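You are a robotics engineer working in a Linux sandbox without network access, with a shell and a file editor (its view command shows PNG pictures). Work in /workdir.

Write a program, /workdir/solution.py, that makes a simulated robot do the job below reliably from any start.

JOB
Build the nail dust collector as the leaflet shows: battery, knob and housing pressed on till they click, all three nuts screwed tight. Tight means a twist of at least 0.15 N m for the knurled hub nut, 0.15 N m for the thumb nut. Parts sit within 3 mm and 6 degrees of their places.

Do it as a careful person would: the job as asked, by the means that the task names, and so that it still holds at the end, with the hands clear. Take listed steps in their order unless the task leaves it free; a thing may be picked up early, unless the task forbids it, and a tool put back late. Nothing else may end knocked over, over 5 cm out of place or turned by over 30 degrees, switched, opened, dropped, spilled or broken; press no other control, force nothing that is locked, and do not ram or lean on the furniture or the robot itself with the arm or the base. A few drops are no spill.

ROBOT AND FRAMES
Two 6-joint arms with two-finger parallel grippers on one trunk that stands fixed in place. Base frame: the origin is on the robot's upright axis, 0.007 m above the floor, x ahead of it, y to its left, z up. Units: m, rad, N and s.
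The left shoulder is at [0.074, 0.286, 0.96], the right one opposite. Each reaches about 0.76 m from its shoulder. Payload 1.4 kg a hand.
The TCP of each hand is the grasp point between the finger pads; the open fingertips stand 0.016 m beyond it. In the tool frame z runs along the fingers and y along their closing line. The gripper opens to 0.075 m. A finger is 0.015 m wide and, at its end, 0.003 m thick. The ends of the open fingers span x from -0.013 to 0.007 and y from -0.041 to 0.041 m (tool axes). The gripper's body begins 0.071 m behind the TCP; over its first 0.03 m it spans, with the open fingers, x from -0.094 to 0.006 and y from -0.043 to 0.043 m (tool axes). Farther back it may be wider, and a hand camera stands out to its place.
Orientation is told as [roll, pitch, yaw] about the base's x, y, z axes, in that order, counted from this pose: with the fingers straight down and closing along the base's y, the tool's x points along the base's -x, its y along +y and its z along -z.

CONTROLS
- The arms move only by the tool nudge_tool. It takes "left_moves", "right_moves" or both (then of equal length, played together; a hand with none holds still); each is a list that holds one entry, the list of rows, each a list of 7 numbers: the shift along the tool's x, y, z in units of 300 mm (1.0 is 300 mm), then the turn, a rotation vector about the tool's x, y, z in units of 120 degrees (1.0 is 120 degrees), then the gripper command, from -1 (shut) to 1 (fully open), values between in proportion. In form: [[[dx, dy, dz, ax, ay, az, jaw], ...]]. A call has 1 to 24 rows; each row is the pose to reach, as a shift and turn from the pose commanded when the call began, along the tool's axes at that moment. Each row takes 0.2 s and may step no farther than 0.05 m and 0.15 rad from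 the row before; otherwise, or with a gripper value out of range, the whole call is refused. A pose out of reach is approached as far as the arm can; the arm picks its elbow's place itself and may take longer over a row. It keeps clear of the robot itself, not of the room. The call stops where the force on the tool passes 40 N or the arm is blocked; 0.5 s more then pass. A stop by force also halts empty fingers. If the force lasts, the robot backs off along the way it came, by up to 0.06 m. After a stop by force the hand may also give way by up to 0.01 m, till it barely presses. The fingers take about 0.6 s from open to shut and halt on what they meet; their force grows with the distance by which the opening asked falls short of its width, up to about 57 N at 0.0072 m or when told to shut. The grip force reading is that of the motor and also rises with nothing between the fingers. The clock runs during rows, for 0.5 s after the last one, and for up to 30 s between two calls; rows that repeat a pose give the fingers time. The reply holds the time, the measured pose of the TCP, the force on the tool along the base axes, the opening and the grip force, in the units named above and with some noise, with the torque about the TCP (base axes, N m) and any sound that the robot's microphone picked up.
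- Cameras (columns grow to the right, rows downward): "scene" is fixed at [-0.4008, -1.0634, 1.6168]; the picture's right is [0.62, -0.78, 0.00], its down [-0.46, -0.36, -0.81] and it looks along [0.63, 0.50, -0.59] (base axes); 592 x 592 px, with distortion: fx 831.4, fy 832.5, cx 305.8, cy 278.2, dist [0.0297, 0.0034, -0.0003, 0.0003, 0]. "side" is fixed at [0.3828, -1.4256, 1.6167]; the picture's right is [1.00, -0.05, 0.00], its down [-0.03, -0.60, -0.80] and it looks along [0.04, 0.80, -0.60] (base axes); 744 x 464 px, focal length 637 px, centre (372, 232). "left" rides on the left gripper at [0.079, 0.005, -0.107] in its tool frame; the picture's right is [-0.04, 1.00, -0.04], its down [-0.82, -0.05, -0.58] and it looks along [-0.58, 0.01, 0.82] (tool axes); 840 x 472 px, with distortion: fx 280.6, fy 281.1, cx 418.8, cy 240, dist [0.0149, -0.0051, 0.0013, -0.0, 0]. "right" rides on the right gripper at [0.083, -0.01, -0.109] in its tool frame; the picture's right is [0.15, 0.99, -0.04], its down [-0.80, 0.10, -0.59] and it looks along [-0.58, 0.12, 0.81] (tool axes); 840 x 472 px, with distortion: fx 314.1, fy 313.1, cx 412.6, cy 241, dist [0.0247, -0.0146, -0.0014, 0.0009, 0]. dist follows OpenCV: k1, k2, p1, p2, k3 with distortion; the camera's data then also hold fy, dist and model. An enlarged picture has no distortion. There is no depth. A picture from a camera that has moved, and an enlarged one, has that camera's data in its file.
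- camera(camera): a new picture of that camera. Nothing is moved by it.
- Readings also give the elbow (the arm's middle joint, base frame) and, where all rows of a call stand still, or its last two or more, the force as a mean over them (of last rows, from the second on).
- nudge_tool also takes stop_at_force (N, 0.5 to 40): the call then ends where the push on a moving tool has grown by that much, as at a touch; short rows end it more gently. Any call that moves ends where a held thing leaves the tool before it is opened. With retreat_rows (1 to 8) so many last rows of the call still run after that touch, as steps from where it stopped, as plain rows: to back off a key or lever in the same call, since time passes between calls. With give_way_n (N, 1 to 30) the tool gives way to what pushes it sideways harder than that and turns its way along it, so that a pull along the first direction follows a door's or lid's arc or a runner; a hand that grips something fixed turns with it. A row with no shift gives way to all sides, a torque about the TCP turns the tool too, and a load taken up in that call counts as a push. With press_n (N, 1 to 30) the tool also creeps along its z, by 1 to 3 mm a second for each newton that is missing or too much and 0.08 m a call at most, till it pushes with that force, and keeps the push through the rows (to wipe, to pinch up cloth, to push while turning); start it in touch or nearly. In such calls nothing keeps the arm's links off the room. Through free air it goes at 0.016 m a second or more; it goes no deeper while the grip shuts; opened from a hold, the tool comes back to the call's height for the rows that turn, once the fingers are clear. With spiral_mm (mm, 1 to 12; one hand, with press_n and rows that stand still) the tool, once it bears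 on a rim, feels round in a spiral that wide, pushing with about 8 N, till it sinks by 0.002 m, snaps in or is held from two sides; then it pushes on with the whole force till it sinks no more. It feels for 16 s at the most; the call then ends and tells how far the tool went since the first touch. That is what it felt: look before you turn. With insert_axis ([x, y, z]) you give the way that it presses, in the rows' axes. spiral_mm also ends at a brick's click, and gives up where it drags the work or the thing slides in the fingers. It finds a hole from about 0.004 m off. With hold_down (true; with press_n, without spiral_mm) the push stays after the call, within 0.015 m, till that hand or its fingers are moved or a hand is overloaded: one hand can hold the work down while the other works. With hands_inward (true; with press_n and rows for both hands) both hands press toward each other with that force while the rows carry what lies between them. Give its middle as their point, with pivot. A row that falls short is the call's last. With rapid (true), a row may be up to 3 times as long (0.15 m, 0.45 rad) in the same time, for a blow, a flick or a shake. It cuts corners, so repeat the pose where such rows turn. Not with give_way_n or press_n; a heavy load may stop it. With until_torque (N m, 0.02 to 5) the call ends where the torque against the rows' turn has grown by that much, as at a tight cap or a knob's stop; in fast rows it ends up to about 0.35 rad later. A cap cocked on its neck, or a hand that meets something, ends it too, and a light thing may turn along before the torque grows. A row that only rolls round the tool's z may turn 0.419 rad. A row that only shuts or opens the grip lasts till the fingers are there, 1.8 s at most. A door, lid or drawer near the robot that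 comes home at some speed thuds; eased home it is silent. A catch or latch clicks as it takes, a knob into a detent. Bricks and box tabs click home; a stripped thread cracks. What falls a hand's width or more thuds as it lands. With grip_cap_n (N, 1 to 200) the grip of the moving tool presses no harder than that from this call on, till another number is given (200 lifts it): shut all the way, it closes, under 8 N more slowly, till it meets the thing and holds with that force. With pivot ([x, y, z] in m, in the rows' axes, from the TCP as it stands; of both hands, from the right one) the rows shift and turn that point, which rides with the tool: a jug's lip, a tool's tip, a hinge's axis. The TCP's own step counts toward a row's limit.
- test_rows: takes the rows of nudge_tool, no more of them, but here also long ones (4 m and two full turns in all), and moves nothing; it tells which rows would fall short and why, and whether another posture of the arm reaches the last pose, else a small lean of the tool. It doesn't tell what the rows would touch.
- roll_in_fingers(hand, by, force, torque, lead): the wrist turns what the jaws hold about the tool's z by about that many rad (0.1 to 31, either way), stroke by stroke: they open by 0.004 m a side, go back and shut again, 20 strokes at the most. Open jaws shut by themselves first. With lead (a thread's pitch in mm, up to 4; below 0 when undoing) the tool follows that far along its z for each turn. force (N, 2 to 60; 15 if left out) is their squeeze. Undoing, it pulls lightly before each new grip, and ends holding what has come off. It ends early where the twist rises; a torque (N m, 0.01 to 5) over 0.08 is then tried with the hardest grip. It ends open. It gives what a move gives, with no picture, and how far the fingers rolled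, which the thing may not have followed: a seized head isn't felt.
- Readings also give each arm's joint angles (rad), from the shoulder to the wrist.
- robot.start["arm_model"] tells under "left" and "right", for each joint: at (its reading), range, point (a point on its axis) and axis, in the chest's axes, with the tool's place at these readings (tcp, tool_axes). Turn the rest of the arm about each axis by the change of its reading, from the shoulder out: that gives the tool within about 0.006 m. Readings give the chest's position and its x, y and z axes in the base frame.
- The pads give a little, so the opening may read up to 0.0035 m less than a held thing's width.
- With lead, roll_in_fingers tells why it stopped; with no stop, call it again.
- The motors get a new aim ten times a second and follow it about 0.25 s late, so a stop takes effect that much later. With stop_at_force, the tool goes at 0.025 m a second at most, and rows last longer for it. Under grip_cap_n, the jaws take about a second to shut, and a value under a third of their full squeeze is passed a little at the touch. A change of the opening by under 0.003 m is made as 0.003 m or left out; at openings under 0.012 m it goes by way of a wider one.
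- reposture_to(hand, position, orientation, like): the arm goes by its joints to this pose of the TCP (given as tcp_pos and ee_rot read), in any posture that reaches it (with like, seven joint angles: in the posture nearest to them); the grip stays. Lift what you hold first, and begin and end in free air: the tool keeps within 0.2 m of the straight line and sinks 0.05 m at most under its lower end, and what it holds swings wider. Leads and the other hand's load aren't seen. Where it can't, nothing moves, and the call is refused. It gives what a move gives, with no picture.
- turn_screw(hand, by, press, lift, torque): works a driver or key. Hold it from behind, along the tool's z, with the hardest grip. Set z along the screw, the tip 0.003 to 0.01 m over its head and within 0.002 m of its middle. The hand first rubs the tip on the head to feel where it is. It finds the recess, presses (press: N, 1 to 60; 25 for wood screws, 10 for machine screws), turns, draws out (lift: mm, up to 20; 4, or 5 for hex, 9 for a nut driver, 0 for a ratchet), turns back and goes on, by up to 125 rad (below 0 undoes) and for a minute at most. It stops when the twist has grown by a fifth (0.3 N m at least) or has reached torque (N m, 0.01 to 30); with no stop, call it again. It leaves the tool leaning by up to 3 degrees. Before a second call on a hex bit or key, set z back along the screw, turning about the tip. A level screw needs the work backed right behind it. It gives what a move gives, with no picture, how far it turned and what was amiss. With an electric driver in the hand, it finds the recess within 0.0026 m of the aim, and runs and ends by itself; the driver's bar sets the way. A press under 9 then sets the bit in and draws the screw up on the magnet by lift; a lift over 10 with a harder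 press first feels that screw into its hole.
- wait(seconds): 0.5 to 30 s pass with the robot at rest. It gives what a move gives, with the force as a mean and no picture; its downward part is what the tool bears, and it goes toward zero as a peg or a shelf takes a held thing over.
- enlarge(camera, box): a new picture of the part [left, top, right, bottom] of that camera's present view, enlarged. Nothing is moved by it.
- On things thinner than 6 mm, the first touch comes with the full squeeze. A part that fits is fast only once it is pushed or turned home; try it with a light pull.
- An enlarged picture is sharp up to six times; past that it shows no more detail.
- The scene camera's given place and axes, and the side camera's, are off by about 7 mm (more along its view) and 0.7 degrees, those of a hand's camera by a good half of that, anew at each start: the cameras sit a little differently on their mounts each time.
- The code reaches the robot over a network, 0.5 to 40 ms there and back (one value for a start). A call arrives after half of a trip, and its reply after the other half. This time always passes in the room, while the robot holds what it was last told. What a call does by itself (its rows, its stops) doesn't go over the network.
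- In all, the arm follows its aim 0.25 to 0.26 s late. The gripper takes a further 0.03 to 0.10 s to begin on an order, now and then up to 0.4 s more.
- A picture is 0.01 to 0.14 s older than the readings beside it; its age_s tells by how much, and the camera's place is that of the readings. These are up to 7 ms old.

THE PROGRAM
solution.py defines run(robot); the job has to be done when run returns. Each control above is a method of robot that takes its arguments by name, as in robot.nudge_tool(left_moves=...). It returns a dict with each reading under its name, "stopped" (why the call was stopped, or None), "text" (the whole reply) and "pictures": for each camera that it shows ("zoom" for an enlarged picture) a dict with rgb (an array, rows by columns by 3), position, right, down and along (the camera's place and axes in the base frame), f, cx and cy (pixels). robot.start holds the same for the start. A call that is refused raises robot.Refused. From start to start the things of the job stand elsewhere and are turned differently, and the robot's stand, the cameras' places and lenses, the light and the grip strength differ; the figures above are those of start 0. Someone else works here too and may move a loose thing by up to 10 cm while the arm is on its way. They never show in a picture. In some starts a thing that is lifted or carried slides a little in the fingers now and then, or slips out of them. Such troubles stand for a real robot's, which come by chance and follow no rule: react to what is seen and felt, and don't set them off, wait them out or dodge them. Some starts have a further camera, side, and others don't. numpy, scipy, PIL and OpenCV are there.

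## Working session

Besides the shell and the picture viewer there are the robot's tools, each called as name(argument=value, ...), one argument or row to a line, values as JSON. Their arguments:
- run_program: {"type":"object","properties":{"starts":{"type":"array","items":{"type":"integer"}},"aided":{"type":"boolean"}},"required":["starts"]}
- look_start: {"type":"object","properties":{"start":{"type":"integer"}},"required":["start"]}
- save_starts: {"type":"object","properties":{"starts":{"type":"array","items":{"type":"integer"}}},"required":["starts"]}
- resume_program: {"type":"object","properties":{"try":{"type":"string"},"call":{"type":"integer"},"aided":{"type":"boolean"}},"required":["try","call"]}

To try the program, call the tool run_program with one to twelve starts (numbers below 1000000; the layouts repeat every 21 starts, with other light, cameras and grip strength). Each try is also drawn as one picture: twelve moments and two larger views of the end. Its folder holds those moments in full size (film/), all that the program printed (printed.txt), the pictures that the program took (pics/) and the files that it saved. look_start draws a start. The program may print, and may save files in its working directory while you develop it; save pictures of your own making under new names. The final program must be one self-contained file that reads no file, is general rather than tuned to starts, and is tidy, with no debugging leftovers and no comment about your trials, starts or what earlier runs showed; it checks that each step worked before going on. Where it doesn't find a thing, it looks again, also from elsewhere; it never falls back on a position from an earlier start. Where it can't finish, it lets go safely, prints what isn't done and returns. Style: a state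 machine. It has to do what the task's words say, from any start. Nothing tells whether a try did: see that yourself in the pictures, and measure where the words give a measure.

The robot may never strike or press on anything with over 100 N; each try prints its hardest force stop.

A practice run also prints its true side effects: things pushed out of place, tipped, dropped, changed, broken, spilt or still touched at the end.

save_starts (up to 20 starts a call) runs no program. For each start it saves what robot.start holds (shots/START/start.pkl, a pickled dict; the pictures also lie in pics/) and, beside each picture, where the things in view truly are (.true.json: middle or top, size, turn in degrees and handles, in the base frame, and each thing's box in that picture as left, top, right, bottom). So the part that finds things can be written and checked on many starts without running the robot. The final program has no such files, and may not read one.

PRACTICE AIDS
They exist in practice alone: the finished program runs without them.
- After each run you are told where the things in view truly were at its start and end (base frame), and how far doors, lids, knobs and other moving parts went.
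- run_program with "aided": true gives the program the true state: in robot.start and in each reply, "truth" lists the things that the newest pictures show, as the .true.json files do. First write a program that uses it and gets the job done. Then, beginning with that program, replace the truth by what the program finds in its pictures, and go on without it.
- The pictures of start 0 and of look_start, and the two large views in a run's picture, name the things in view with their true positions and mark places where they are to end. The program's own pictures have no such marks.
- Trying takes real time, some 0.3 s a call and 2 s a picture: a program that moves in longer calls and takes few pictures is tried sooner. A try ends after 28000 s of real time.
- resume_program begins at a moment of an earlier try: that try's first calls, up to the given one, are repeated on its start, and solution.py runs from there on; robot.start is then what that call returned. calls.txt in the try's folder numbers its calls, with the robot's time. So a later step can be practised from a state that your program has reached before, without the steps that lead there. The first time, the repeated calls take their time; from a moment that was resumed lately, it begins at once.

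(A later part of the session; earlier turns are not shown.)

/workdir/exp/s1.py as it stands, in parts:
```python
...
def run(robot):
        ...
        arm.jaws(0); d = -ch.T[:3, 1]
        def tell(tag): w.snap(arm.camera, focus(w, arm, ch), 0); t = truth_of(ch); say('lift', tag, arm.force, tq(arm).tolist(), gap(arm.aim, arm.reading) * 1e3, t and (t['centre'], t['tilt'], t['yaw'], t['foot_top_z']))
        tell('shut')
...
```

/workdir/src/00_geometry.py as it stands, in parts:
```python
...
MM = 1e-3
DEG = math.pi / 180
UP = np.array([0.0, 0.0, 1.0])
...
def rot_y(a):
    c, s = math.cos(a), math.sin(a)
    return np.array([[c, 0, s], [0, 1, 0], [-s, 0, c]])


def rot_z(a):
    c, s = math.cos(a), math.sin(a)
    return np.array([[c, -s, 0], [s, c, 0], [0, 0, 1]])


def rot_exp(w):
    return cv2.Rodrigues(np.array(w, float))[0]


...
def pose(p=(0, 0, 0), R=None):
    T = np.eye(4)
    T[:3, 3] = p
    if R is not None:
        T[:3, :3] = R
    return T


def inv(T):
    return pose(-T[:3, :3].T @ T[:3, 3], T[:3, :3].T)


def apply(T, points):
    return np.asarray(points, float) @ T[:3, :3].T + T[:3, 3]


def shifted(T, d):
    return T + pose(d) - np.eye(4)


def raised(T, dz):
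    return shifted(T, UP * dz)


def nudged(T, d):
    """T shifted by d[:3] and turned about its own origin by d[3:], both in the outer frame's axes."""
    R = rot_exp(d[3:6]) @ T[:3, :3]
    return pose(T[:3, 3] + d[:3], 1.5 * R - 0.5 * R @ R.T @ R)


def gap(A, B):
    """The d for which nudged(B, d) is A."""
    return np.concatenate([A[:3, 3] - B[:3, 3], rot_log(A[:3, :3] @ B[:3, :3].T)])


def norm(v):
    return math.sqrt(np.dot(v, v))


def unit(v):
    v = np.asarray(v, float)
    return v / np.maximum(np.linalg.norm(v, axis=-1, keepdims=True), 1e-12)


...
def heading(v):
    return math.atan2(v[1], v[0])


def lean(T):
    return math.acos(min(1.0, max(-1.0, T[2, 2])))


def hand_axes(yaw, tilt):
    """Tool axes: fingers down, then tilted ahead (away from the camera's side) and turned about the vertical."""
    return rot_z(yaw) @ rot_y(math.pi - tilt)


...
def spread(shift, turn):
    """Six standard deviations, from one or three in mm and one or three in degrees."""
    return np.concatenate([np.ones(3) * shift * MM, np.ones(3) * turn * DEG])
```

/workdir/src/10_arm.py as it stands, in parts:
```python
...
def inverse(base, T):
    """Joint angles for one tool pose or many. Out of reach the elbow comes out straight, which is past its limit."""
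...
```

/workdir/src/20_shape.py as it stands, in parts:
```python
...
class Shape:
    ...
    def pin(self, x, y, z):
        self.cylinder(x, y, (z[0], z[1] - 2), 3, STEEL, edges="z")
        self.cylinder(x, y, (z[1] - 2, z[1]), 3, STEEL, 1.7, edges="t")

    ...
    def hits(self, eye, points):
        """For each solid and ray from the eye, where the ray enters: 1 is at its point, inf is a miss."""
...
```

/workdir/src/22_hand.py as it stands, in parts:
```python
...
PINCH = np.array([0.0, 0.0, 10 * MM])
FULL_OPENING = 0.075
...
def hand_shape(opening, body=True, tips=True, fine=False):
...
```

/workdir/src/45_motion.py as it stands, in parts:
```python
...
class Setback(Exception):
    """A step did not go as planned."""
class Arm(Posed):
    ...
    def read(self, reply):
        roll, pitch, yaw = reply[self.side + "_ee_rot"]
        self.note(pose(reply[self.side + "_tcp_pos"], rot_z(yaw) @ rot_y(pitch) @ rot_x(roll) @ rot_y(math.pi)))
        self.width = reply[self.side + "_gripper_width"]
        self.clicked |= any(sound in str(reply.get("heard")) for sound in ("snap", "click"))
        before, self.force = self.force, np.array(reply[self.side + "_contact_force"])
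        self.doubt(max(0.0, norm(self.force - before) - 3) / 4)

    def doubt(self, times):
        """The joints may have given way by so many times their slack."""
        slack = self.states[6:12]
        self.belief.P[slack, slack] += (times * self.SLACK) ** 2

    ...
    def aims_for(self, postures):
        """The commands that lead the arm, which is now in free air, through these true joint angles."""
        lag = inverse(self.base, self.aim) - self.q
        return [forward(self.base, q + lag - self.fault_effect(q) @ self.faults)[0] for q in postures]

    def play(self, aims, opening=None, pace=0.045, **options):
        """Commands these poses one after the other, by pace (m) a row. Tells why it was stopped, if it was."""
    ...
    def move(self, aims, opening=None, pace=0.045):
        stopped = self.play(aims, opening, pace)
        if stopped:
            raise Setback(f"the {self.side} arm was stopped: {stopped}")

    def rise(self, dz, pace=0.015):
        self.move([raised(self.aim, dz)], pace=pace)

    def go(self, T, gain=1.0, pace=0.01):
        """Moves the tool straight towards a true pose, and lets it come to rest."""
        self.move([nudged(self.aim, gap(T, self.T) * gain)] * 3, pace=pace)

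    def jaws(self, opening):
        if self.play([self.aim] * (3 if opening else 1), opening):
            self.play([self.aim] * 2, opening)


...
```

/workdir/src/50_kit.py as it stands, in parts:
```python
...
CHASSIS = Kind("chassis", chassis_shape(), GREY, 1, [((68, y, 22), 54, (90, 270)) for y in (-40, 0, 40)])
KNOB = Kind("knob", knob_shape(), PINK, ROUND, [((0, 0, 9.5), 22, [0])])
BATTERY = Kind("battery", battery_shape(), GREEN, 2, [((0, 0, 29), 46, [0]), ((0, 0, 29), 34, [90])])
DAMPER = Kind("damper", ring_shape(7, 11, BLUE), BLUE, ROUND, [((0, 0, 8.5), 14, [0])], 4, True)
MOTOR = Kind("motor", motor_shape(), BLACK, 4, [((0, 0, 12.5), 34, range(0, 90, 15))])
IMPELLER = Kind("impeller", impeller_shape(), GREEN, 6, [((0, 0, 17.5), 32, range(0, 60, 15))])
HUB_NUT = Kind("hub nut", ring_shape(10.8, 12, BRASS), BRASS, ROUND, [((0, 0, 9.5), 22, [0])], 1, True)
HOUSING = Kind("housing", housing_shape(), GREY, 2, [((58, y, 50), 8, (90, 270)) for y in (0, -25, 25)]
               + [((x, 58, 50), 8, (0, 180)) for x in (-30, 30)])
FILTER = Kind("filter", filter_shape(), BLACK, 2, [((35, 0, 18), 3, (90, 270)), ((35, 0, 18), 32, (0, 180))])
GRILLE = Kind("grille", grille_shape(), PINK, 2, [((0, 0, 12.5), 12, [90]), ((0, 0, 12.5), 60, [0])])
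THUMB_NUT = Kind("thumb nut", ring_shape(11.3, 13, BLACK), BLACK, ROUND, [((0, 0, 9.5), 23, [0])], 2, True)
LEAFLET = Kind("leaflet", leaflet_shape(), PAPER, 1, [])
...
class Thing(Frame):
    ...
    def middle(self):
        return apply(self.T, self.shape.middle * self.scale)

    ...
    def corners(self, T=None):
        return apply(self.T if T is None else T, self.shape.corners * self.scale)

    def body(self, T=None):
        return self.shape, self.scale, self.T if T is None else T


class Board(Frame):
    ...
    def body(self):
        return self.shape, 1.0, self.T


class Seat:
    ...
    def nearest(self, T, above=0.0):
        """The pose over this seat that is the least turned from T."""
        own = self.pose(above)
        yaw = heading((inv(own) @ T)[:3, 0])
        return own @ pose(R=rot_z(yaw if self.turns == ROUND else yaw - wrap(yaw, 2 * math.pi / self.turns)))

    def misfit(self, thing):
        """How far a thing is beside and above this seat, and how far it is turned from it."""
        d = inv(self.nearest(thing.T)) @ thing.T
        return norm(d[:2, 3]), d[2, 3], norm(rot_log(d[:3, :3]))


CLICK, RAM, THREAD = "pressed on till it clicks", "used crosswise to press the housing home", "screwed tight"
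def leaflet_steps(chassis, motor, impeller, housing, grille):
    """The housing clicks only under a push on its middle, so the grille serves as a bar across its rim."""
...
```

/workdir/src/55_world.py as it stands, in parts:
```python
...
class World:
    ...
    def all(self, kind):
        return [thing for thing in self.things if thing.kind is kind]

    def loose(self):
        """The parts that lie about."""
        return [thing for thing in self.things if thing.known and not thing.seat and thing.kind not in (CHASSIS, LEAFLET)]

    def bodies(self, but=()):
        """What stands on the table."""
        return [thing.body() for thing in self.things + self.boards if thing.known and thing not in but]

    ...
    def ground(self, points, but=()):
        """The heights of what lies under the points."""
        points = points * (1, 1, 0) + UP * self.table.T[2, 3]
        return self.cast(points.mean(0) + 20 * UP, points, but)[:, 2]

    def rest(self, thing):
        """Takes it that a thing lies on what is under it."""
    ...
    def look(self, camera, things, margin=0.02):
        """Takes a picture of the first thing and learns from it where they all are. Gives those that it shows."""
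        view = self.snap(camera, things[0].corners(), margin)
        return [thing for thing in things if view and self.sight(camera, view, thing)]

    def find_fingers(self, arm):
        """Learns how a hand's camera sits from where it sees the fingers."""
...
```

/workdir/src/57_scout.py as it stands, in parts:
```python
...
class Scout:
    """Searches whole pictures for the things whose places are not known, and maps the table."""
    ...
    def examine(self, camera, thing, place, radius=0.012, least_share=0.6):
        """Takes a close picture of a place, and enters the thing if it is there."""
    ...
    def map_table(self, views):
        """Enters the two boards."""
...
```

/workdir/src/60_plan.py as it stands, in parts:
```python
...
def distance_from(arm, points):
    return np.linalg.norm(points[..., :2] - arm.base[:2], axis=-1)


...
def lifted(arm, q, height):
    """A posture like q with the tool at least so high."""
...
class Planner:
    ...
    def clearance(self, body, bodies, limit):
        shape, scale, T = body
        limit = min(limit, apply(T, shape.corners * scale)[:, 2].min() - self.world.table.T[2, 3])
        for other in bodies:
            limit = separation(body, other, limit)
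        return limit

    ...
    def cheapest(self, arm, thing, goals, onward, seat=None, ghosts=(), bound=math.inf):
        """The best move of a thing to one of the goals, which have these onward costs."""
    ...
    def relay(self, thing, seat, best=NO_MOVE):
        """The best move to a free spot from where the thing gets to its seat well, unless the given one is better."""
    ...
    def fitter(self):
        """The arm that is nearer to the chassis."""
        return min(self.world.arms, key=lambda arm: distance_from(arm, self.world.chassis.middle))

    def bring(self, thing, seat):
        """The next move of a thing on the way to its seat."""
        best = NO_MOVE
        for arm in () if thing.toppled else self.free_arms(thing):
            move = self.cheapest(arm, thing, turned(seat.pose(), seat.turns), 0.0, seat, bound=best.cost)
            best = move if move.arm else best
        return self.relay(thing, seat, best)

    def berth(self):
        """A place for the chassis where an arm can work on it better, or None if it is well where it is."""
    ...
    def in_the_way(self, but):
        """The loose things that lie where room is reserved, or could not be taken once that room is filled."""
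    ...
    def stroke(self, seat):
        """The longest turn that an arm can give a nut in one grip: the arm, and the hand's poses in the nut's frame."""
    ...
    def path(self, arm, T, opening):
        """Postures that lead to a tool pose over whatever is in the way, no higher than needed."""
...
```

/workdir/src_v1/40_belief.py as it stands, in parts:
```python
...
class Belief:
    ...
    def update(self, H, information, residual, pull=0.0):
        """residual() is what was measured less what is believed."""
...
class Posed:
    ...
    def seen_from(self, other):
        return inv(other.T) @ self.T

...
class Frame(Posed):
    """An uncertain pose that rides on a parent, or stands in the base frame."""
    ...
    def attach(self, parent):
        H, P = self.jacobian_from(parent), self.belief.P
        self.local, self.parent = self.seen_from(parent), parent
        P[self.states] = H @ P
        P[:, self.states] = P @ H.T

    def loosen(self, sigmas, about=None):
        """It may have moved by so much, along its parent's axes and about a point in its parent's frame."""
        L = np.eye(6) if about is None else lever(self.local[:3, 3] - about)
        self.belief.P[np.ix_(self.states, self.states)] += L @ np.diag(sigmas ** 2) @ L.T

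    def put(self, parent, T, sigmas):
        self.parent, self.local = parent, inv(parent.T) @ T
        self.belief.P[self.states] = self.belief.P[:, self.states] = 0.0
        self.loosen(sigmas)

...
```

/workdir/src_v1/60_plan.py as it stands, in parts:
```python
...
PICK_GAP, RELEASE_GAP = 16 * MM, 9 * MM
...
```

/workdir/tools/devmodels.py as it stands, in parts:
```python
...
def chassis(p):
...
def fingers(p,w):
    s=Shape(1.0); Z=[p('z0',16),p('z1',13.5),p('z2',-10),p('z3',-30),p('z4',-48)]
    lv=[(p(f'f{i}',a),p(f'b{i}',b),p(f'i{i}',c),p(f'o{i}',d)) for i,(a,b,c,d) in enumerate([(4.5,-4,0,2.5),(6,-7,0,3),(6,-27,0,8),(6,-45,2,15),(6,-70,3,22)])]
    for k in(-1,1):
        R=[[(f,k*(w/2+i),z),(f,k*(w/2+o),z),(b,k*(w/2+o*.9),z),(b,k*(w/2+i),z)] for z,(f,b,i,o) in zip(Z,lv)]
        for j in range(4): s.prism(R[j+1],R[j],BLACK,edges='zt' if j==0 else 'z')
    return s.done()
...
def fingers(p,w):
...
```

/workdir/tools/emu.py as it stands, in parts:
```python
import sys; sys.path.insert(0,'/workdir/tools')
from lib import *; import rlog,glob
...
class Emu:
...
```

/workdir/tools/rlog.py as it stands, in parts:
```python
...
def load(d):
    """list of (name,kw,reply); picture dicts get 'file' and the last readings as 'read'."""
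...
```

```bash
cd /workdir && sed -i 's/    return T + pose(d) - np.eye(4)/    return T + (pose(d) - np.eye(4))/' src/00_geometry.py && cat > src/70_hands.py <<'EOF'


# ---------------------------------------------------------------- what the hands can do

# Where a hand looks over the table from: swing inwards (degrees), reach and height (m), and tilt (degrees).
PARKED = {"right": (-30, 0.18, 0.08, 15), "left": (8, 0.18, 0.08, 15)}
LOOKOUTS = [{"right": (10, 0.26, 0.1, 15), "left": (45, 0.3, 0.1, 15)},
            {"right": (-10, 0.22, 0.06, 0), "left": (40, 0.26, 0.06, 0)},
            {"right": (-25, 0.28, 0.1, 15), "left": (15, 0.28, 0.1, 15)},
            {"left": PARKED["left"], "right": (40, 0.3, 0.06, 0)},
            {"left": PARKED["left"], "right": (15, 0.44, 0.06, 10)},
            PARKED]


class Hands:
    TOUCH, FIRM, TIGHT = 6.0, 31.0, 0.25
    SOFT_SQUEEZE = 1.2 * MM

    def __init__(self, world, scout, planner):
        self.world, self.scout, self.planner = world, scout, planner

    def travel(self, arm, T, opening=None):
        aims = arm.aims_for(self.planner.path(arm, T, opening or arm.width))
        arm.move(aims + aims[-1:] * 2, opening)

    def stand(self, arm, stance):
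        swing, reach, height, tilt = stance
        swing *= arm.sign * DEG
        T = pose(arm.base + rot_z(swing) @ (reach, 0, height), hand_axes(swing, tilt * DEG))
        if not arm.load and norm(gap(T, arm.T)[:3]) > 0.03:
            self.travel(arm, T, FULL_OPENING)

    def spread_out(self, stances):
        for side, stance in stances.items():
            self.stand(getattr(self.world, side), stance)

    def make_way(self, arm):
        self.spread_out({side: stance for side, stance in PARKED.items() if side != arm.side})

    def circle(self, arm, thing):
        """Looks at a thing from three sides, which tells much about the arm and the size of the kit."""
        self.make_way(arm)
        ahead, reach = heading(thing.middle - arm.base), min(0.42, distance_from(arm, thing.middle) - 0.08)
        for height, turn in ((0.16, -0.7), (0.11, 0.7), (0.12, 0.0)):
            place = arm.base + rot_z(ahead) @ (reach, 0, thing.middle[2] + height - arm.base[2])
            self.travel(arm, pose(place, hand_axes(ahead + turn, 0.3)))
            self.world.find_fingers(arm)
            self.world.look(arm.camera, [thing])

    def watch(self, arm, thing, landmarks=()):
        """Sees where a thing and at least one of the landmarks are."""
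        world, about = self.world, PINCH if arm.load is thing else None
        thing.loosen(spread(0.1, 0.1), about)
        if landmarks:
            world.chassis.loosen(spread((0.3, 0.3, 0), (0, 0, 0.15)))
        for margin in (0.04 if landmarks else 0.02, 0.07):
            seen = world.look(arm.camera, [thing, *landmarks], margin)
            adrift = bool(landmarks) and not any(mark in seen for mark in landmarks)
            if thing in seen and not adrift:
                return
            arm.doubt(2)
            if thing not in seen:
                thing.loosen(spread(5, 6), about)
            if adrift:
                world.chassis.loosen(spread((15, 15, 0), (0, 0, 6)))
        lost = world.chassis if adrift else thing
        lost.known = False
        raise Setback(f"the {lost.name} is not where it was expected")

    def inspect(self, arm, thing, afresh):
        """Sees how a loose thing lies."""
        thing.loosen(spread((3, 3, 1), (0.5, 0.5, 2)))
        if afresh and thing.kind.small or not self.world.look(arm.camera, [thing]):
            if not self.scout.examine(arm.camera, thing, thing.middle, 0.015 + 0.4 * thing.shape.extent, 0.35):
                thing.known = False
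                self.scout.mistaken.append((thing.kind, thing.middle))
                raise Setback(f"the {thing.name} is not where it was seen")

    @staticmethod
    def depth(thing, hand):
        """How far the fingertips are below a thing's top."""
        return max(0.0, thing.corners()[:, 2].max() - apply(hand, TIPS + PINCH)[:, 2].min())

    def hover(self, move, height):
        return raised(move.hand, self.depth(move.thing, move.hand) + height)

    def grasp(self, move):
        """Takes a thing from just above it, lifts it and sees how it sits between the fingers."""
        arm, thing, planned = move.arm, move.thing, move.thing.middle

        def hand(above=0.0):
            return shifted(move.hand, thing.middle - planned + UP * above)

        arm.go(hand(3 * MM))
        for _ in range(3):
            self.watch(arm, thing)
            miss = norm(gap(hand(), arm.T)[:2])
            arm.go(hand())
            if miss < 2.5 * MM:
                break
        arm.jaws(move.width - self.SOFT_SQUEEZE if thing.kind is DAMPER else 0.0)
        if arm.width < 0.4 * MM or abs(arm.width - move.width) > 6 * MM:
            raise Setback(f"the fingers missed the {thing.name}")
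        intended = inv(hand()) @ thing.T
        thing.attach(arm)
        arm.load = thing
        thing.loosen(spread((0.5, 4, 0.3), (4, 1, 4)), PINCH)
        thing.pin(intended, spread((1e3, 0.5, 1e3), (1.5, 1e3, 1.5)))
        arm.rise(0.06 if thing.kind is CHASSIS else 0.03)
        thing.loosen(spread(0.3, 1), PINCH)
        self.watch(arm, thing)

    def carry(self, arm, T):
        self.travel(arm, T @ inv(arm.load.local))
        arm.load.loosen(spread((1, 0.2, 1), (1, 2, 1)), PINCH)

    def touch_down(self, arm, goal):
        self.watch(arm, arm.load)
        arm.go(raised(goal, 3 * MM) @ inv(arm.load.local))
        touch = max(self.TOUCH - 1, min(arm.force[2], self.TOUCH) + 3)
        for _ in range(20):
            if arm.force[2] > touch:
                return
            arm.rise(-3 * MM)
        raise Setback(f"nothing bears the {arm.load.name}")

    def align(self, arm, seat):
        """Brings the held thing just over the mouth of its seat."""
        thing = arm.load
        for slack in np.linspace(0.4, 1.0, 10) * MM * (3 if seat.fixing == RAM else 1):
            self.watch(arm, thing, seat.landmarks)
            goal = seat.nearest(thing.T, seat.mouth + 2.5 * MM)
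            miss = gap(goal, thing.T)
            if norm(miss[:2]) < slack and abs(miss[2]) < 2 * MM and norm(miss[3:]) * thing.shape.extent < 2 * slack:
                return
            far = norm(miss[:2]) + norm(miss[3:]) * thing.shape.extent > 8 * MM
            arm.go(raised(goal, 8 * MM * far) @ inv(thing.local), 1.0 if norm(miss[:3]) > 3 * MM else 0.7)
        raise Setback(f"the {thing.name} could not be lined up")

    def sink(self, arm, seat, step, steer):
        """Moves the held thing down into its seat by a step, and somewhat towards its middle."""
        thing = arm.load
        goal = seat.nearest(thing.T, seat.misfit(thing)[1])
        hand = nudged(thing.T, gap(goal, thing.T) * steer) @ inv(thing.local)
        arm.go(raised(hand, -step), pace=0.003)
        self.watch(arm, thing, seat.landmarks)

    def lower(self, arm, seat):
        """Slides the held thing into its seat as far as it goes easily."""
        thing, touches = arm.load, 0
        enough = seat.mouth - 2.5 * MM if seat.fixing in (CLICK, THREAD) else 3 * MM
        for _ in range(14):
            above, touching = seat.misfit(thing)[1], arm.force[2] > self.TOUCH
            touches += touching
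            if above < 1 * MM or touches > (0 if above < enough else 3):
                break
            careful = above > seat.mouth - 2 * MM or seat.fixing in (CLICK, THREAD)
            step = min(3 * MM if careful and seat.fixing != RAM else 8 * MM, above + 0.5 * MM)
            self.sink(arm, seat, -1 * MM if touching else step, 0.6)
        if seat.misfit(thing)[1] > enough:
            raise Setback(f"the {thing.name} did not go into its seat")

    def press(self, arm, seat):
        for _ in range(18):
            if arm.clicked or arm.force[2] > self.FIRM:
                break
            self.sink(arm, seat, 2.5 * MM, np.repeat([0.0, 0.6 * (seat.fixing == CLICK)], 3))
        self.ease(arm)
        if not arm.clicked:
            raise Setback(f"no click was heard under the {arm.load.name}")

    @staticmethod
    def ease(arm):
        for _ in range(5):
            if arm.force[2] < 4:
                break
            arm.rise((arm.force[2] - 2) * 0.4 * MM, 0.004)

    def let_go(self, arm, bearer):
        thing = arm.load
        self.ease(arm)
        arm.jaws(arm.width + RELEASE_GAP + 1 * MM)
        thing.attach(bearer)
        arm.load = None
        thing.loosen(spread((2, 2, 4), 3))
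        arm.rise(self.depth(thing, arm.T) + 0.012, 0.008)
        arm.move([arm.aim])

    def twist(self, arm, seat, holds):
        """Gives a nut one stroke. Tells how far the hand turned, and whether the twist stopped it."""
        nut, opening = seat.thing, arm.opening
        for _ in range(4):
            nut.loosen(spread((0, 0, 0.7), 0))
            self.watch(arm, nut, seat.landmarks)
            hands = seat.pose(seat.misfit(nut)[1]) @ holds
            miss = norm(gap(hands[0], arm.T)[:2])
            arm.go(hands[0])
            if miss < 2 * MM:
                break
        aims = arm.aims_for(inverse(arm.base, hands))
        arm.jaws(0.0)
        if abs(arm.width - nut.kind.grips[0][1] * nut.scale) > 4 * MM:
            raise Setback(f"the fingers missed the {nut.name}")
        stopped = arm.play([raised(aim, -1.5 * MM) for aim in aims[1:]], until_torque=self.TIGHT)
        arm.jaws(opening)
        if stopped:
            arm.aim = arm.reading
        reached = int(np.argmin([norm(gap(aim, arm.reading)[3:]) for aim in aims]))
        arm.move([raised(aim, 2 * MM) for aim in aims[reached::-1] + aims[:1]])
        self.world.chassis.loosen(spread((1, 1, 0), (0, 0, 3 if stopped else 0.5)))
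        return reached * norm(gap(holds[0], holds[1])[3:]), bool(stopped)
EOF
cat > src/80_job.py <<'EOF'


# ---------------------------------------------------------------- the job as a state machine

State = enum.Enum("State", "SURVEY SEARCH CHOOSE APPROACH GRASP CARRY SET_DOWN INSERT PRESS RELEASE SCREW RECOVER FINISH END")


class Job:
    """Each state is the method of that name. It gives the next state, or raises a Setback."""
    MOST_SETBACKS, MOST_MOVES = 9, 18

    def __init__(self, robot):
        self.world = world = World(robot)
        self.scout, self.planner = Scout(world), Planner(world)
        self.hands = Hands(world, self.scout, self.planner)
        self.seats = leaflet_steps(*(world.all(kind)[0] for kind in (CHASSIS, MOTOR, IMPELLER, HOUSING, GRILLE)))
        self.arm, self.errand, self.move, self.trouble = world.right, None, NO_MOVE, None
        self.berth, self.berthed, self.fumbles = None, False, 0
        self.setbacks, self.moves = collections.Counter(), collections.Counter()

    def run(self):
        state = State.SURVEY
        while state is not State.END:
            try:
                state = getattr(self, state.name.lower())()
            except Exception as trouble:
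                print(f"{state.name}: {trouble}")
                self.trouble = trouble
                self.setbacks[self.seat] += 1
                patient = self.setbacks[self.seat] < self.MOST_SETBACKS
                state = State.END if state is State.FINISH else State.RECOVER if patient else State.FINISH
        undone = [f"{seat.kind.name} {seat.fixing or 'put in place'}" for seat in self.seats if not seat.done]
        print("Not done: " + "; ".join(undone) + "." if undone else "The dust collector is built.")

    @property
    def seat(self):
        return next((seat for seat in self.seats if not seat.done), None)

    @property
    def missing(self):
        return [thing for thing in self.world.things if not thing.known and thing.kind is not LEAFLET]

    def scan(self):
        return self.scout.scan([arm.camera for arm in self.world.arms] + self.world.fixed)

    def look_about(self):
        for stances in LOOKOUTS:
            if self.missing:
                self.hands.spread_out(stances)
                self.scan()

    def survey(self):
        """Finds the parts and the boards."""
        world, hands = self.world, self.hands
        hands.spread_out(PARKED)
        for arm in world.arms:
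            world.find_fingers(arm)
        self.scan()
        if not world.chassis.known:
            self.look_about()
        if not world.chassis.known:
            raise Setback("the chassis was not found")
        hands.circle(self.planner.fitter(), world.chassis)
        self.look_about()
        hands.spread_out(PARKED)
        self.scout.map_table(self.scan())
        for thing in [world.chassis, *world.loose()]:
            world.rest(thing)
        return State.CHOOSE

    def search(self):
        """Finds again what was moved or dropped."""
        self.scan()
        self.look_about()
        if self.missing:
            self.scout.mistaken.clear()
        return State.CHOOSE

    def choose(self):
        """Decides what is to be moved next."""
        world, planner, seat = self.world, self.planner, self.seat
        if seat is None or self.moves[seat] > self.MOST_MOVES:
            return State.FINISH
        if not world.chassis.known:
            raise Setback("the chassis was not found")
        if seat.thing:
            return State.SCREW
        if not self.berthed and self.berth is None:
            self.berth = planner.berth()
            self.berthed = self.berth is None
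        for self.errand in self.errands():
            self.move = self.errand()
            if self.move.arm:
                self.moves[seat] += 1
                return State.CARRY if self.move.arm.load else State.APPROACH
        raise Setback(f"no {seat.kind.name} is in sight and in reach")

    def errands(self):
        """Planners of the moves that would help now, the most urgent first."""
        world, planner, seat, held = self.world, self.planner, self.seat, self.arm.load

        def aside(thing):
            own = next(other for other in self.seats if other.kind is thing.kind and not other.done)
            return lambda: planner.relay(thing, own)

        def berthing():
            return planner.cheapest(planner.fitter(), world.chassis, self.berth[None], 0.0)

        if held is world.chassis:
            yield berthing
        elif held:
            due = held.kind is seat.kind and self.berthed and self.fumbles < 2
            yield (lambda: planner.bring(held, seat)) if due else aside(held)
        if held:
            yield lambda: self.picked
        if not self.berthed:
            planner.reserved = [world.chassis.body(self.berth)]
            yield from [aside(thing) for thing in planner.in_the_way(CHASSIS)] or [berthing]
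            self.berthed = True
        planner.reserved = [world.all(HOUSING)[0].body(raised(other.pose(), 0.015)) for other in self.seats
                            if other.kind is HOUSING and not other.done]
        if seat.kind is HOUSING and self.moves[seat] < 4:
            yield from map(aside, planner.in_the_way(HOUSING))
        for thing in sorted(world.loose(), key=lambda thing: norm(thing.middle - world.chassis.middle)):
            if thing.kind is seat.kind:
                yield functools.partial(planner.bring, thing, seat)

    def replan(self):
        self.move = self.errand()
        if not self.move.arm:
            raise Setback("no way to go on with this part")

    def approach(self):
        """Comes down over the part in stages, and plans the grip anew from each closer look."""
        for stage in range(5):
            self.arm, hover = self.move.arm, self.hands.hover(self.move, 0.02 if stage else 0.06)
            miss = gap(hover, self.arm.T)
            if stage > 1 and norm(miss[:2]) < 5 * MM and norm(miss[3:]) < 8 * DEG:
                return State.GRASP
            self.hands.make_way(self.arm)
            self.hands.travel(self.arm, hover, min(FULL_OPENING, self.move.width + PICK_GAP))
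            if stage < 4:
                self.hands.inspect(self.arm, self.move.thing, afresh=stage == 0)
                self.replan()
        return State.GRASP

    def grasp(self):
        self.fumbles, self.picked = 0, self.move._replace(goal=raised(self.move.thing.T, 3 * MM), seat=None)
        self.hands.grasp(self.move)
        self.replan()
        return State.CARRY

    def carry(self):
        seat = self.move.seat
        self.hands.carry(self.arm, raised(self.move.goal, seat.mouth + 0.018 if seat else 0.018))
        return State.INSERT if seat else State.SET_DOWN

    def set_down(self):
        thing = self.arm.load
        self.hands.touch_down(self.arm, self.move.goal)
        self.hands.let_go(self.arm, self.world.table)
        self.berthed |= thing is self.world.chassis
        self.hands.inspect(self.arm, thing, afresh=lean(thing.T) > 8 * DEG)
        self.world.rest(thing)
        return State.CHOOSE

    def insert(self):
        self.arm.clicked = False
        self.hands.align(self.arm, self.seat)
        self.hands.lower(self.arm, self.seat)
        return State.PRESS if self.seat.fixing in (CLICK, RAM) else State.RELEASE

    def press(self):
        seat = self.seat
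        self.hands.press(self.arm, seat)
        seat.done = seat.fixing == RAM
        return State.CHOOSE if seat.done else State.RELEASE

    def release(self):
        """Lets go of a part in its seat, and sees that it sits there."""
        seat, thing = self.seat, self.arm.load
        self.hands.let_go(self.arm, seat.host)
        self.hands.watch(self.arm, thing, seat.landmarks)
        beside, above, turn = seat.misfit(thing)
        if beside > 2.5 * MM or turn > 6 * DEG or above > (seat.mouth - 1.5 * MM if seat.fixing == THREAD else 3 * MM):
            raise Setback(f"the {thing.name} does not sit in its place")
        thing.pin(seat.nearest(thing.T), spread((0.3, 0.3, 1e3 if seat.fixing == THREAD else 1), 0.4))
        thing.seat, seat.thing, seat.done = seat, thing, seat.fixing != THREAD
        if thing.kind is HOUSING and self.arm.clicked:
            self.seat.done = True
        return State.CHOOSE

    def screw(self):
        """Turns the nut stroke by stroke, till it is down and a new grip cannot turn it further."""
        seat, nut = self.seat, self.seat.thing
        self.arm, holds = self.planner.stroke(seat)
        self.hands.make_way(self.arm)
        self.hands.travel(self.arm, seat.pose(seat.mouth + 0.015) @ holds[0], nut.kind.grips[0][1] + 0.012)
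        turns, stops = 0.0, 0
        while turns < 16 and stops < 6:
            angle, stopped = self.hands.twist(self.arm, seat, holds)
            turns, stops = turns + angle / (2 * math.pi), (stops + 1) * stopped
            if stops > 1 and angle < 40 * DEG and seat.misfit(nut)[1] < 2 * MM:
                seat.done = True
                self.arm.rise(0.03)
                return State.CHOOSE
        raise Setback(f"the {nut.name} does not come tight")

    def recover(self):
        """Gets the hand clear, and notes whether it still holds its part."""
        arm = self.arm
        reply = self.world.robot.wait(seconds=0.5)
        for each in self.world.arms:
            each.read(reply)
        if arm.load:
            self.fumbles += 1
            unseen = arm.load.kind is DAMPER and not arm.load.known
            arm.load.known = not (unseen or arm.width < 0.4 * MM or "left the tool" in str(self.trouble))
            if not arm.load.known:
                arm.load.attach(self.world.table)
                arm.load = None
        if not arm.load:
            arm.jaws(max(arm.opening, arm.width + RELEASE_GAP))
        height = min(arm.T[2, 3] + (0.035 if arm.load else 0.07), self.world.table.T[2, 3] + 0.2)
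        arm.move(arm.aims_for([lifted(arm, arm.true_q, height)]), pace=0.008)
        if not arm.load:
            arm.aim = arm.reading
        for thing in self.missing:
            thing.known = bool(thing.seat)
        return State.SURVEY if not self.world.boards else State.SEARCH if self.missing else State.CHOOSE

    def finish(self):
        """Puts back what is still held, and takes the hands away."""
        if self.arm.load:
            self.move = self.picked
            self.arm.rise(0.03)
            self.carry()
            self.hands.touch_down(self.arm, self.move.goal)
            self.hands.let_go(self.arm, self.world.table)
        self.arm.jaws(self.arm.width + RELEASE_GAP)
        self.hands.spread_out(PARKED)
        return State.END


def run(robot):
    Job(robot).run()
EOF
cat > exp/dev.py <<'EOF'

import pickle, sys, traceback, os, time as _time
np.set_printoptions(precision=1, suppress=True, linewidth=220)
START = int(os.getcwd().split('start')[-1].split('_')[0]) if 'start' in os.getcwd() else 0
class Recorder:
    def __init__(s, robot):
        s._r = robot; s.start = robot.start; s.Refused = robot.Refused; s.truth = robot.start.get('truth')
        s._f = open('log.pkl', 'wb'); s._save('start', {}, robot.start); s.n = 0; s.real = 0; s.pics = 0; s.t = 0; s.last = robot.start
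        global REC, OUT, FITS; REC = s; OUT = open('my.txt', 'w'); FITS = open('fits.pkl', 'wb')
    def _save(s, name, kw, r):
        d = dict(r); d['pictures'] = {k: {a: b for a, b in v.items() if a != 'rgb'} for k, v in r['pictures'].items()}
        pickle.dump((name, kw, d), s._f); s._f.flush()
    def __getattr__(s, name):
        def f(**kw):
            if os.path.exists('/workdir/STOP') or _time.time() - T0 > LIMIT: say('TIMEOUT'); raise Quit
            t = _time.time(); s.n += 1
            r = getattr(s._r, name)(**kw); s.real += _time.time() - t; s._save(name, kw, r); s.pics += len(r['pictures'])
            if r.get('truth'): s.truth = r['truth']
            if 'time' in r:
                s.t = r['time']; s.last = r
                extra = {k: v for k, v in r.items() if k not in s.start and k != 'truth' and not any(x in k for x in ('mean force', 'joints allow', 'stops so', 'stopped'))}
                h = 'left' if 'left_moves' in kw else 'right'; rows = kw.get(h + '_moves', [[]])[0]
                say('     mv', h[0], len(rows), 'F', r[h + '_contact_force'], 'M', r[h + '_ft_torque'], 'w', round(r[h + '_gripper_width'] * 1e3, 1), r[h + '_grip_force'], 'z', r[h + '_tcp_pos'][2])
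                if r['stopped'] or extra: say('   CALL', name, '|', r['stopped'], extra)
            return r
        return f
class Quit(BaseException): pass
T0 = _time.time(); LIMIT = 6000
def say(*a):
    print(f'[{REC.n} p{REC.pics} {REC.t:.0f}s]', *a, file=OUT, flush=True)
TRUE = {'collector chassis': CHASSIS, 'fan housing': HOUSING, 'pleated filter': FILTER, 'top grille': GRILLE, 'fan motor': MOTOR, 'impeller': IMPELLER, 'battery pack': BATTERY, 'speed knob': KNOB, 'fan damper': DAMPER, 'knurled hub nut': HUB_NUT, 'thumb nut': THUMB_NUT}
def truth_of(thing):
    c = [t for t in (REC.truth or []) if TRUE.get(t['name']) is thing.kind]
    return min(c, key=lambda t: norm(np.array(t['centre']) - thing.middle)) if c else None
def err(thing):
    t = truth_of(thing)
    return f"err {(thing.middle - t['centre']) * 1e3} tilt {lean(thing.T) / DEG:.0f}/{t['tilt']}" if t else f'tilt {lean(thing.T) / DEG:.0f}'
def wrapm(cls, name):
    def deco(g):
        f = getattr(cls, name); setattr(cls, name, lambda self, *a, **k: g(f, self, *a, **k))
    return deco
@wrapm(World, 'sight')
def _(f, self, camera, view, thing):
    thing.fit = None; ref = camera.parent or camera; before = thing.seen_from(ref); ok = f(self, camera, view, thing); F = thing.fit
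    if F:
        say('    sight', camera.name[0], thing.name, 'ok' if ok else 'NO', '%.2f sh %.2f su %.0f' % (F.score, F.share, F.surprise), gap(thing.seen_from(ref), before) * 1e3, err(thing))
        pickle.dump((REC.pics, thing.name, thing.scale, F.T, F.score, ok), FITS); FITS.flush()
    return ok
@wrapm(Scout, 'examine')
def _(f, self, camera, thing, place, *a, **k):
    ok = f(self, camera, thing, place, *a, **k); F = self.fit
    say('    exam', camera.name, thing.name, 'ok' if ok else 'NO', F and '%.2f sh %.2f' % (F.score, F.share), place * 1e3, err(thing) if ok else '')
    if F: pickle.dump((REC.pics, thing.name, thing.scale, F.T, F.score, ok), FITS); FITS.flush()
    return ok
@wrapm(Hands, 'watch')
def _(f, self, arm, thing, landmarks=(), **k):
    f(self, arm, thing, landmarks, **k)
    if landmarks and JOB.seat:
        d = inv(JOB.seat.nearest(thing.T)) @ thing.T; say('   fit', gap(thing.T, JOB.seat.nearest(thing.T)) * 1e3, 'lag', gap(arm.aim, arm.reading)[:3] * 1e3, 'F', arm.force)
def _state(name):
    @wrapm(Job, name)
    def _(f, self):
        m = self.move; s = self.seat
        say('STATE', name, s and s.kind.name, *([m.thing.name, m.arm.side, 'cost %.1f' % m.cost, 'seat' if m.seat else m.goal[:2, 3] * 1e3, 'r %.2f' % distance_from(m.arm, m.thing.middle), 'tilt %.0f' % (math.acos(-m.hand[2, 2].clip(-1, 1)) / DEG), 'w %.0f' % (m.width * 1e3)] if name in ('approach', 'carry') else []),
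            *(['scale %.3f cpu %.0f real %.0f' % (self.world.belief.scale, _time.process_time(), _time.time() - T0)] if name in ('choose', 'finish') else []))
        try: return f(self)
        except Setback as e: say('SETBACK', name, e); raise
        except Exception: say('SETBACK BUG', traceback.format_exc()); raise
for _s in State:
    if _s.name != 'END': _state(_s.name.lower())
def run(robot):
    global JOB
    JOB = Job(Recorder(robot))
    try: JOB.run()
    except Quit: print('quit')
    say('END', sum(s.done for s in JOB.seats), len(JOB.seats))
EOF
cat > tools/dry.py <<'EOF'
"""dry run of the state machine with a perfect kinematic robot and no vision"""
import sys,os,time; sys.path.insert(0,'/workdir/tools')
os.makedirs('/tmp/dry',exist_ok=True); os.chdir('/tmp/dry')
import emu,lib; from emu import *
exec(open('/workdir/exp/dev.py').read(),lib.__dict__)
class Fake:
    class Refused(Exception): pass
    def __init__(s,e): s.start=e.start; s.t=0; s.width={'left':.075,'right':.075}; s.hits=[]; s.turn=0
    def reply(s,**k):
        r=dict(s.start); r.update(pictures={},time=s.t,stopped=None,truth=None)
        for h,T in s.T.items():
            R=T[:3,:3]@rot_y(-math.pi); r[h+'_tcp_pos']=T[:3,3].round(5).tolist(); r[h+'_ee_rot']=[math.atan2(R[2,1],R[2,2]),-math.asin(R[2,0]),math.atan2(R[1,0],R[0,0])]
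            r[h+'_gripper_width']=s.width[h]; r[h+'_contact_force']=[0,0,0]
        r.update(k); return r
    def wait(s,seconds): return s.reply()
    def nudge_tool(s,**kw):
        h='left' if 'left_moves' in kw else 'right'; rows=kw[h+'_moves'][0]; J=lib.JOB; w=J.world; arm=getattr(w,h); assert len(rows)<=24; prev=np.eye(4); k={}; lim=3 if kw.get('rapid') else 1
        for r in rows:
            S=pose(np.array(r[:3])*.3,rot_exp(np.array(r[3:6])*120*DEG)); d=gap(S,prev); prev=S; assert norm(d[:3])<.05*lim and norm(d[3:])<.15*lim
            c=J.planner.clearance((hand_shape(round(max(s.width[h],(r[6]+1)/2*.075)/MM)),1.,s.cmd[h]@S),w.bodies([arm.load,J.move.thing]),.01)
            if c<0: s.hits.append((lib.REC.n,round(c*1e3,1)))
        s.t+=.2*len(rows)+.5; s.T[h]=s.cmd[h]=s.cmd[h]@S; o=(r[6]+1)/2*.075
        if not arm.load or o>s.width[h]: s.width[h]=o or (.022 if J.seat.thing else J.move.width)
        if arm.load:
            X=s.T[h]@arm.load.local; seat=J.move.seat
            if seat: pen=seat.pose(.006*(seat.fixing==THREAD))[2,3]-X[2,3] if norm((seat.pose()-X)[:2,3])<.01 else 0
            else: pen=w.ground(X[None,:3,3],w.things)[0]-arm.load.corners(X)[:,2].min()
            if pen>0: s.T[h]=raised(s.T[h],pen); k[h+'_contact_force']=[0,0,round(pen*1700,1)]
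            if pen>.008: k['heard']='snap'
        if 'until_torque' in kw:
            n=J.seat.thing; n.local[2,3]-=min(.004,J.seat.misfit(n)[1])
            if J.seat.misfit(n)[1]<.001: s.T[h]=s.cmd[h]=s.cmd[h]@inv(S); k['stopped']='torque'
        return s.reply(**k)
World.look=lambda s,c,things,margin=0:things
World.find_fingers=lambda s,a:True
World.rest=lambda s,t:None
Frame.pin=lambda s,l,sg:None
def inspect(s,arm,t,afresh):
    w=s.world
    if lean(t.T)<30*DEG and t.parent is w.table and getattr(t,'moved',0):
        T=t.T; t.local=inv(w.table.T)@pose([*T[:2,3],w.ground(T[None,:3,3],w.things)[0]],rot_exp(unit(np.cross(T[:3,2],UP))*lean(T))@T[:3,:3])
Hands.inspect=inspect
_lg=Hands.let_go
def lg(s,arm,b): arm.load.moved=1; _lg(s,arm,b)
Hands.let_go=lg
def scan(s,cams):
    w=s.world
    if w.chassis.known: return
    ch=[t for t in e.truth if 'chassis' in t['name']][0]; w.table.local[2,3]=ch['foot_top_z'][0]; w.belief.scale=ch['size'][0]/.2
    for t in e.truth:
        k=TRUE.get(t['name'])
        if 'board' in t['name']:
            B=Board(w.belief,t['size'][0]); B.put(w.table,pose([*t['centre'][:2],w.table.T[2,3]],rot_z(t['yaw']*DEG)),spread(1,1)); w.boards.append(B)
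        free=[x for x in w.all(k) if not x.known]
        if not free: continue
        R=rot_z(t['yaw']*DEG)
        if t['tilt']>20: R=rot_z(rng.uniform(0,7))@rot_y(t['tilt']*DEG)@rot_z(rng.integers(4)*math.pi/2)
        free[0].put(w.table,pose(np.array(t['centre'])-R@k.shape.middle*w.belief.scale,R),spread(1,1)); free[0].known=True
Scout.scan=scan; Scout.map_table=lambda s,v:None
for st in map(int,sys.argv[1:]):
    os.makedirs(f'/tmp/dry/{st}',exist_ok=True); os.chdir(f'/tmp/dry/{st}'); rng=np.random.default_rng(st); t0=time.time()
    e=Emu(105+st%21); F=Fake(e); lib.JOB=J=Job(lib.Recorder(F)); F.T={a.side:a.reading for a in J.world.arms}; F.cmd=dict(F.T); J.run()
    L=[l.split('carry')[1].strip() for l in open('my.txt') if 'STATE carry' in l]; ch=[t for t in e.truth if 'chassis' in t['name']][0]
    print(st,'moves',len(L),'sim %.0f cpu %.0f'%(F.t,time.time()-t0),'r %.3f->%.3f'%(distance_from(J.world.right,np.array(ch['centre'])),distance_from(J.world.right,J.world.chassis.middle)),'hits',len(F.hits),min(F.hits,key=lambda h:h[1],default=''),
          ' '.join(l.split(' cost')[0].split()[-2][:4]+l.split(' cost')[0].split()[-1][0].upper() for l in L if 'seat' not in l),flush=True)
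EOF
./b; export OMP_NUM_THREADS=1; python tools/dry.py 2; grep -v "  mv\|   fit" /tmp/dry/2/my.txt | grep "carry\|SETB\|Error\|File\|approach" | head -70
```

```text
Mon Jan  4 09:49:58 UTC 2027
The dust collector is built.
2 moves 18 sim 515 cpu 10 r 0.447->0.447 hits 13 (22, np.float64(-5.3)) battR housL grilR
[6 p0 15s] STATE approach knob knob right cost 0.4 seat r 0.26 tilt 7 w 21
[12 p0 23s] STATE carry knob knob right cost 0.9 seat r 0.26 tilt 7 w 21
[27 p0 41s] STATE approach battery battery right cost 6.8 [ 295. -555.] r 0.27 tilt 35 w 44
[33 p0 50s] STATE carry battery battery right cost 5.3 [ 295. -555.] r 0.27 tilt 35 w 44
[42 p0 61s] STATE approach battery battery right cost 0.3 seat r 0.35 tilt 7 w 32
[48 p0 71s] STATE carry battery battery right cost 0.0 seat r 0.35 tilt 7 w 32
[64 p0 91s] STATE approach damper damper right cost 0.1 seat r 0.30 tilt 7 w 13
[70 p0 100s] STATE carry damper damper right cost 0.3 seat r 0.30 tilt 7 w 12
[80 p0 112s] STATE approach damper damper right cost 0.3 seat r 0.38 tilt 14 w 13
[86 p0 120s] STATE carry damper damper right cost 0.4 seat r 0.38 tilt 14 w 12
[96 p0 133s] STATE approach damper damper right cost 0.1 seat r 0.39 tilt 7 w 13
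[102 p0 141s] STATE carry damper damper right cost 0.4 seat r 0.39 tilt 7 w 12
[112 p0 154s] STATE approach damper damper right cost 1.0 seat r 0.53 tilt 14 w 13
[118 p0 163s] STATE carry damper damper right cost 0.6 seat r 0.53 tilt 14 w 12
[128 p0 178s] STATE approach motor motor right cost 0.2 seat r 0.49 tilt 7 w 32
[134 p0 186s] STATE carry motor motor right cost 0.1 seat r 0.49 tilt 7 w 32
[142 p0 198s] STATE approach impeller impeller right cost 2.3 seat r 0.58 tilt 28 w 30
[148 p0 206s] STATE carry impeller impeller right cost 1.4 seat r 0.58 tilt 28 w 30
[158 p0 220s] STATE approach hub nut hub nut right cost 0.1 seat r 0.26 tilt 7 w 21
[164 p0 228s] STATE carry hub nut hub nut right cost 0.0 seat r 0.26 tilt 7 w 21
[190 p0 271s] STATE approach housing housing left cost 4.0 [460.  30.] r 0.55 tilt 21 w 8
[198 p0 286s] STATE carry housing housing left cost 3.6 [460.  30.] r 0.55 tilt 21 w 8
[207 p0 295s] STATE approach housing housing right cost 0.2 seat r 0.52 tilt 7 w 8
[214 p0 308s] STATE carry housing housing right cost 0.0 seat r 0.52 tilt 7 w 8
[222 p0 320s] STATE approach grille grille right cost 1.4 seat r 0.52 tilt 14 w 11
[228 p0 329s] STATE carry grille grille right cost 1.1 seat r 0.52 tilt 14 w 11
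[239 p0 346s] STATE carry filter grille right cost 4.0 [460.  30.] r 0.46 tilt 14 w 11
[248 p0 356s] STATE approach filter filter right cost 0.2 seat r 0.43 tilt 7 w 3
[254 p0 366s] STATE carry filter filter right cost 0.1 seat r 0.43 tilt 7 w 3
[262 p0 377s] STATE approach grille grille right cost 0.5 seat r 0.52 tilt 14 w 11
[268 p0 385s] STATE carry grille grille right cost 0.2 seat r 0.52 tilt 14 w 11
[277 p0 398s] STATE approach thumb nut thumb nut right cost 1.8 seat r 0.33 tilt 21 w 22
[283 p0 406s] STATE carry thumb nut thumb nut right cost 0.6 seat r 0.33 tilt 21 w 22
[310 p0 448s] STATE approach thumb nut thumb nut right cost 1.2 seat r 0.44 tilt 21 w 22
[317 p0 461s] STATE carry thumb nut thumb nut right cost 0.7 seat r 0.44 tilt 21 w 22
```

```bash
cd /workdir; sed -i 's/if c<0: s.hits/if c<0 and not (arm.load and arm.force[2]>1): s.hits/; s/round(c\*1e3,1)/round(float(c)*1e3,1)/' tools/dry.py; cat > dr <<'EOF'
cd /workdir; ./b >/dev/null; export OMP_NUM_THREADS=1; (python tools/dry.py $(seq 0 10) > /tmp/a.txt 2>&1 &  python tools/dry.py $(seq 11 20) >/tmp/b.txt 2>&1; wait); cat /tmp/a.txt /tmp/b.txt | grep -v "is built" | uniq -c | cut -c1-200
EOF
chmod +x dr; ./dr
```

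```text
      9 CHOOSE: no damper is in sight and in reach
      1 Not done: damper put in place; motor put in place; impeller put in place; hub nut screwed tight; housing put in place; grille used crosswise to press the housing home; filter put in place; gri
      1 0 moves 6 sim 185 cpu 3 r 0.505->0.505 hits 0  battR
      1 1 moves 22 sim 609 cpu 13 r 0.552->0.451 hits 2 (173, -1.1) motoR knobR chasR battR dampL grilR grilR
      1 2 moves 18 sim 515 cpu 10 r 0.447->0.447 hits 0  battR housL grilR
      9 CHOOSE: no damper is in sight and in reach
      1 Not done: damper put in place; motor put in place; impeller put in place; hub nut screwed tight; housing put in place; grille used crosswise to press the housing home; filter put in place; gri
      1 3 moves 6 sim 192 cpu 6 r 0.471->0.471 hits 0  battR
      1 4 moves 18 sim 520 cpu 10 r 0.426->0.426 hits 1 (121, -1.3) battR dampL grilR
      1 5 moves 18 sim 550 cpu 11 r 0.497->0.497 hits 0  battR battR grilR
      1 6 moves 17 sim 507 cpu 9 r 0.503->0.503 hits 0  battR grilR
      1 7 moves 20 sim 545 cpu 10 r 0.518->0.446 hits 8 (152, -1.3) battR nutR chasR dampL grilR
      9 APPROACH: the right arm has no clear path
      1 Not done: damper put in place; damper put in place; damper put in place; damper put in place; motor put in place; impeller put in place; hub nut screwed tight; housing put in place; grille use
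      1 8 moves 3 sim 138 cpu 7 r 0.398->0.398 hits 0  battR
      1 9 moves 21 sim 624 cpu 9 r 0.526->0.447 hits 3 (110, -1.3) battR nutL chasR dampL dampL grilR
      1 10 moves 20 sim 566 cpu 9 r 0.540->0.540 hits 3 (125, -1.1) knobR battR dampL grilR nutR
      1 11 moves 18 sim 534 cpu 8 r 0.556->0.556 hits 0  battR grilR grilR
      1 12 moves 19 sim 548 cpu 10 r 0.448->0.448 hits 2 (110, -0.8) battR dampL dampL grilR
      1 13 moves 18 sim 511 cpu 9 r 0.450->0.450 hits 0  battR housL grilR
      1 14 moves 20 sim 563 cpu 13 r 0.528->0.528 hits 2 (109, -1.2) battR dampR dampR grilR grilR
      1 15 moves 17 sim 512 cpu 8 r 0.539->0.539 hits 0  battR grilR
      1 16 moves 18 sim 515 cpu 9 r 0.436->0.436 hits 1 (126, -0.8) battR dampL grilR
      1 Not done: battery pressed on till it clicks; damper put in place; damper put in place; damper put in place; damper put in place; motor put in place; impeller put in place; hub nut screwed tigh
      1 17 moves 20 sim 345 cpu 46 r 0.488->0.488 hits 0  battR battR battR battR battR battR battR battR battR battR battR battR battR battR battR battR battR battR battR
      1 18 moves 19 sim 550 cpu 11 r 0.589->0.492 hits 1 (17, -0.1) knobL chasR battR grilR
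      1 19 moves 19 sim 545 cpu 10 r 0.457->0.457 hits 1 (126, -1.2) battR dampL grilR grilR
      9 CHOOSE: no damper is in sight and in reach
      1 Not done: damper put in place; motor put in place; impeller put in place; hub nut screwed tight; housing put in place; grille used crosswise to press the housing home; filter put in place; gri
      1 20 moves 6 sim 181 cpu 3 r 0.484->0.484 hits 0  battR
```

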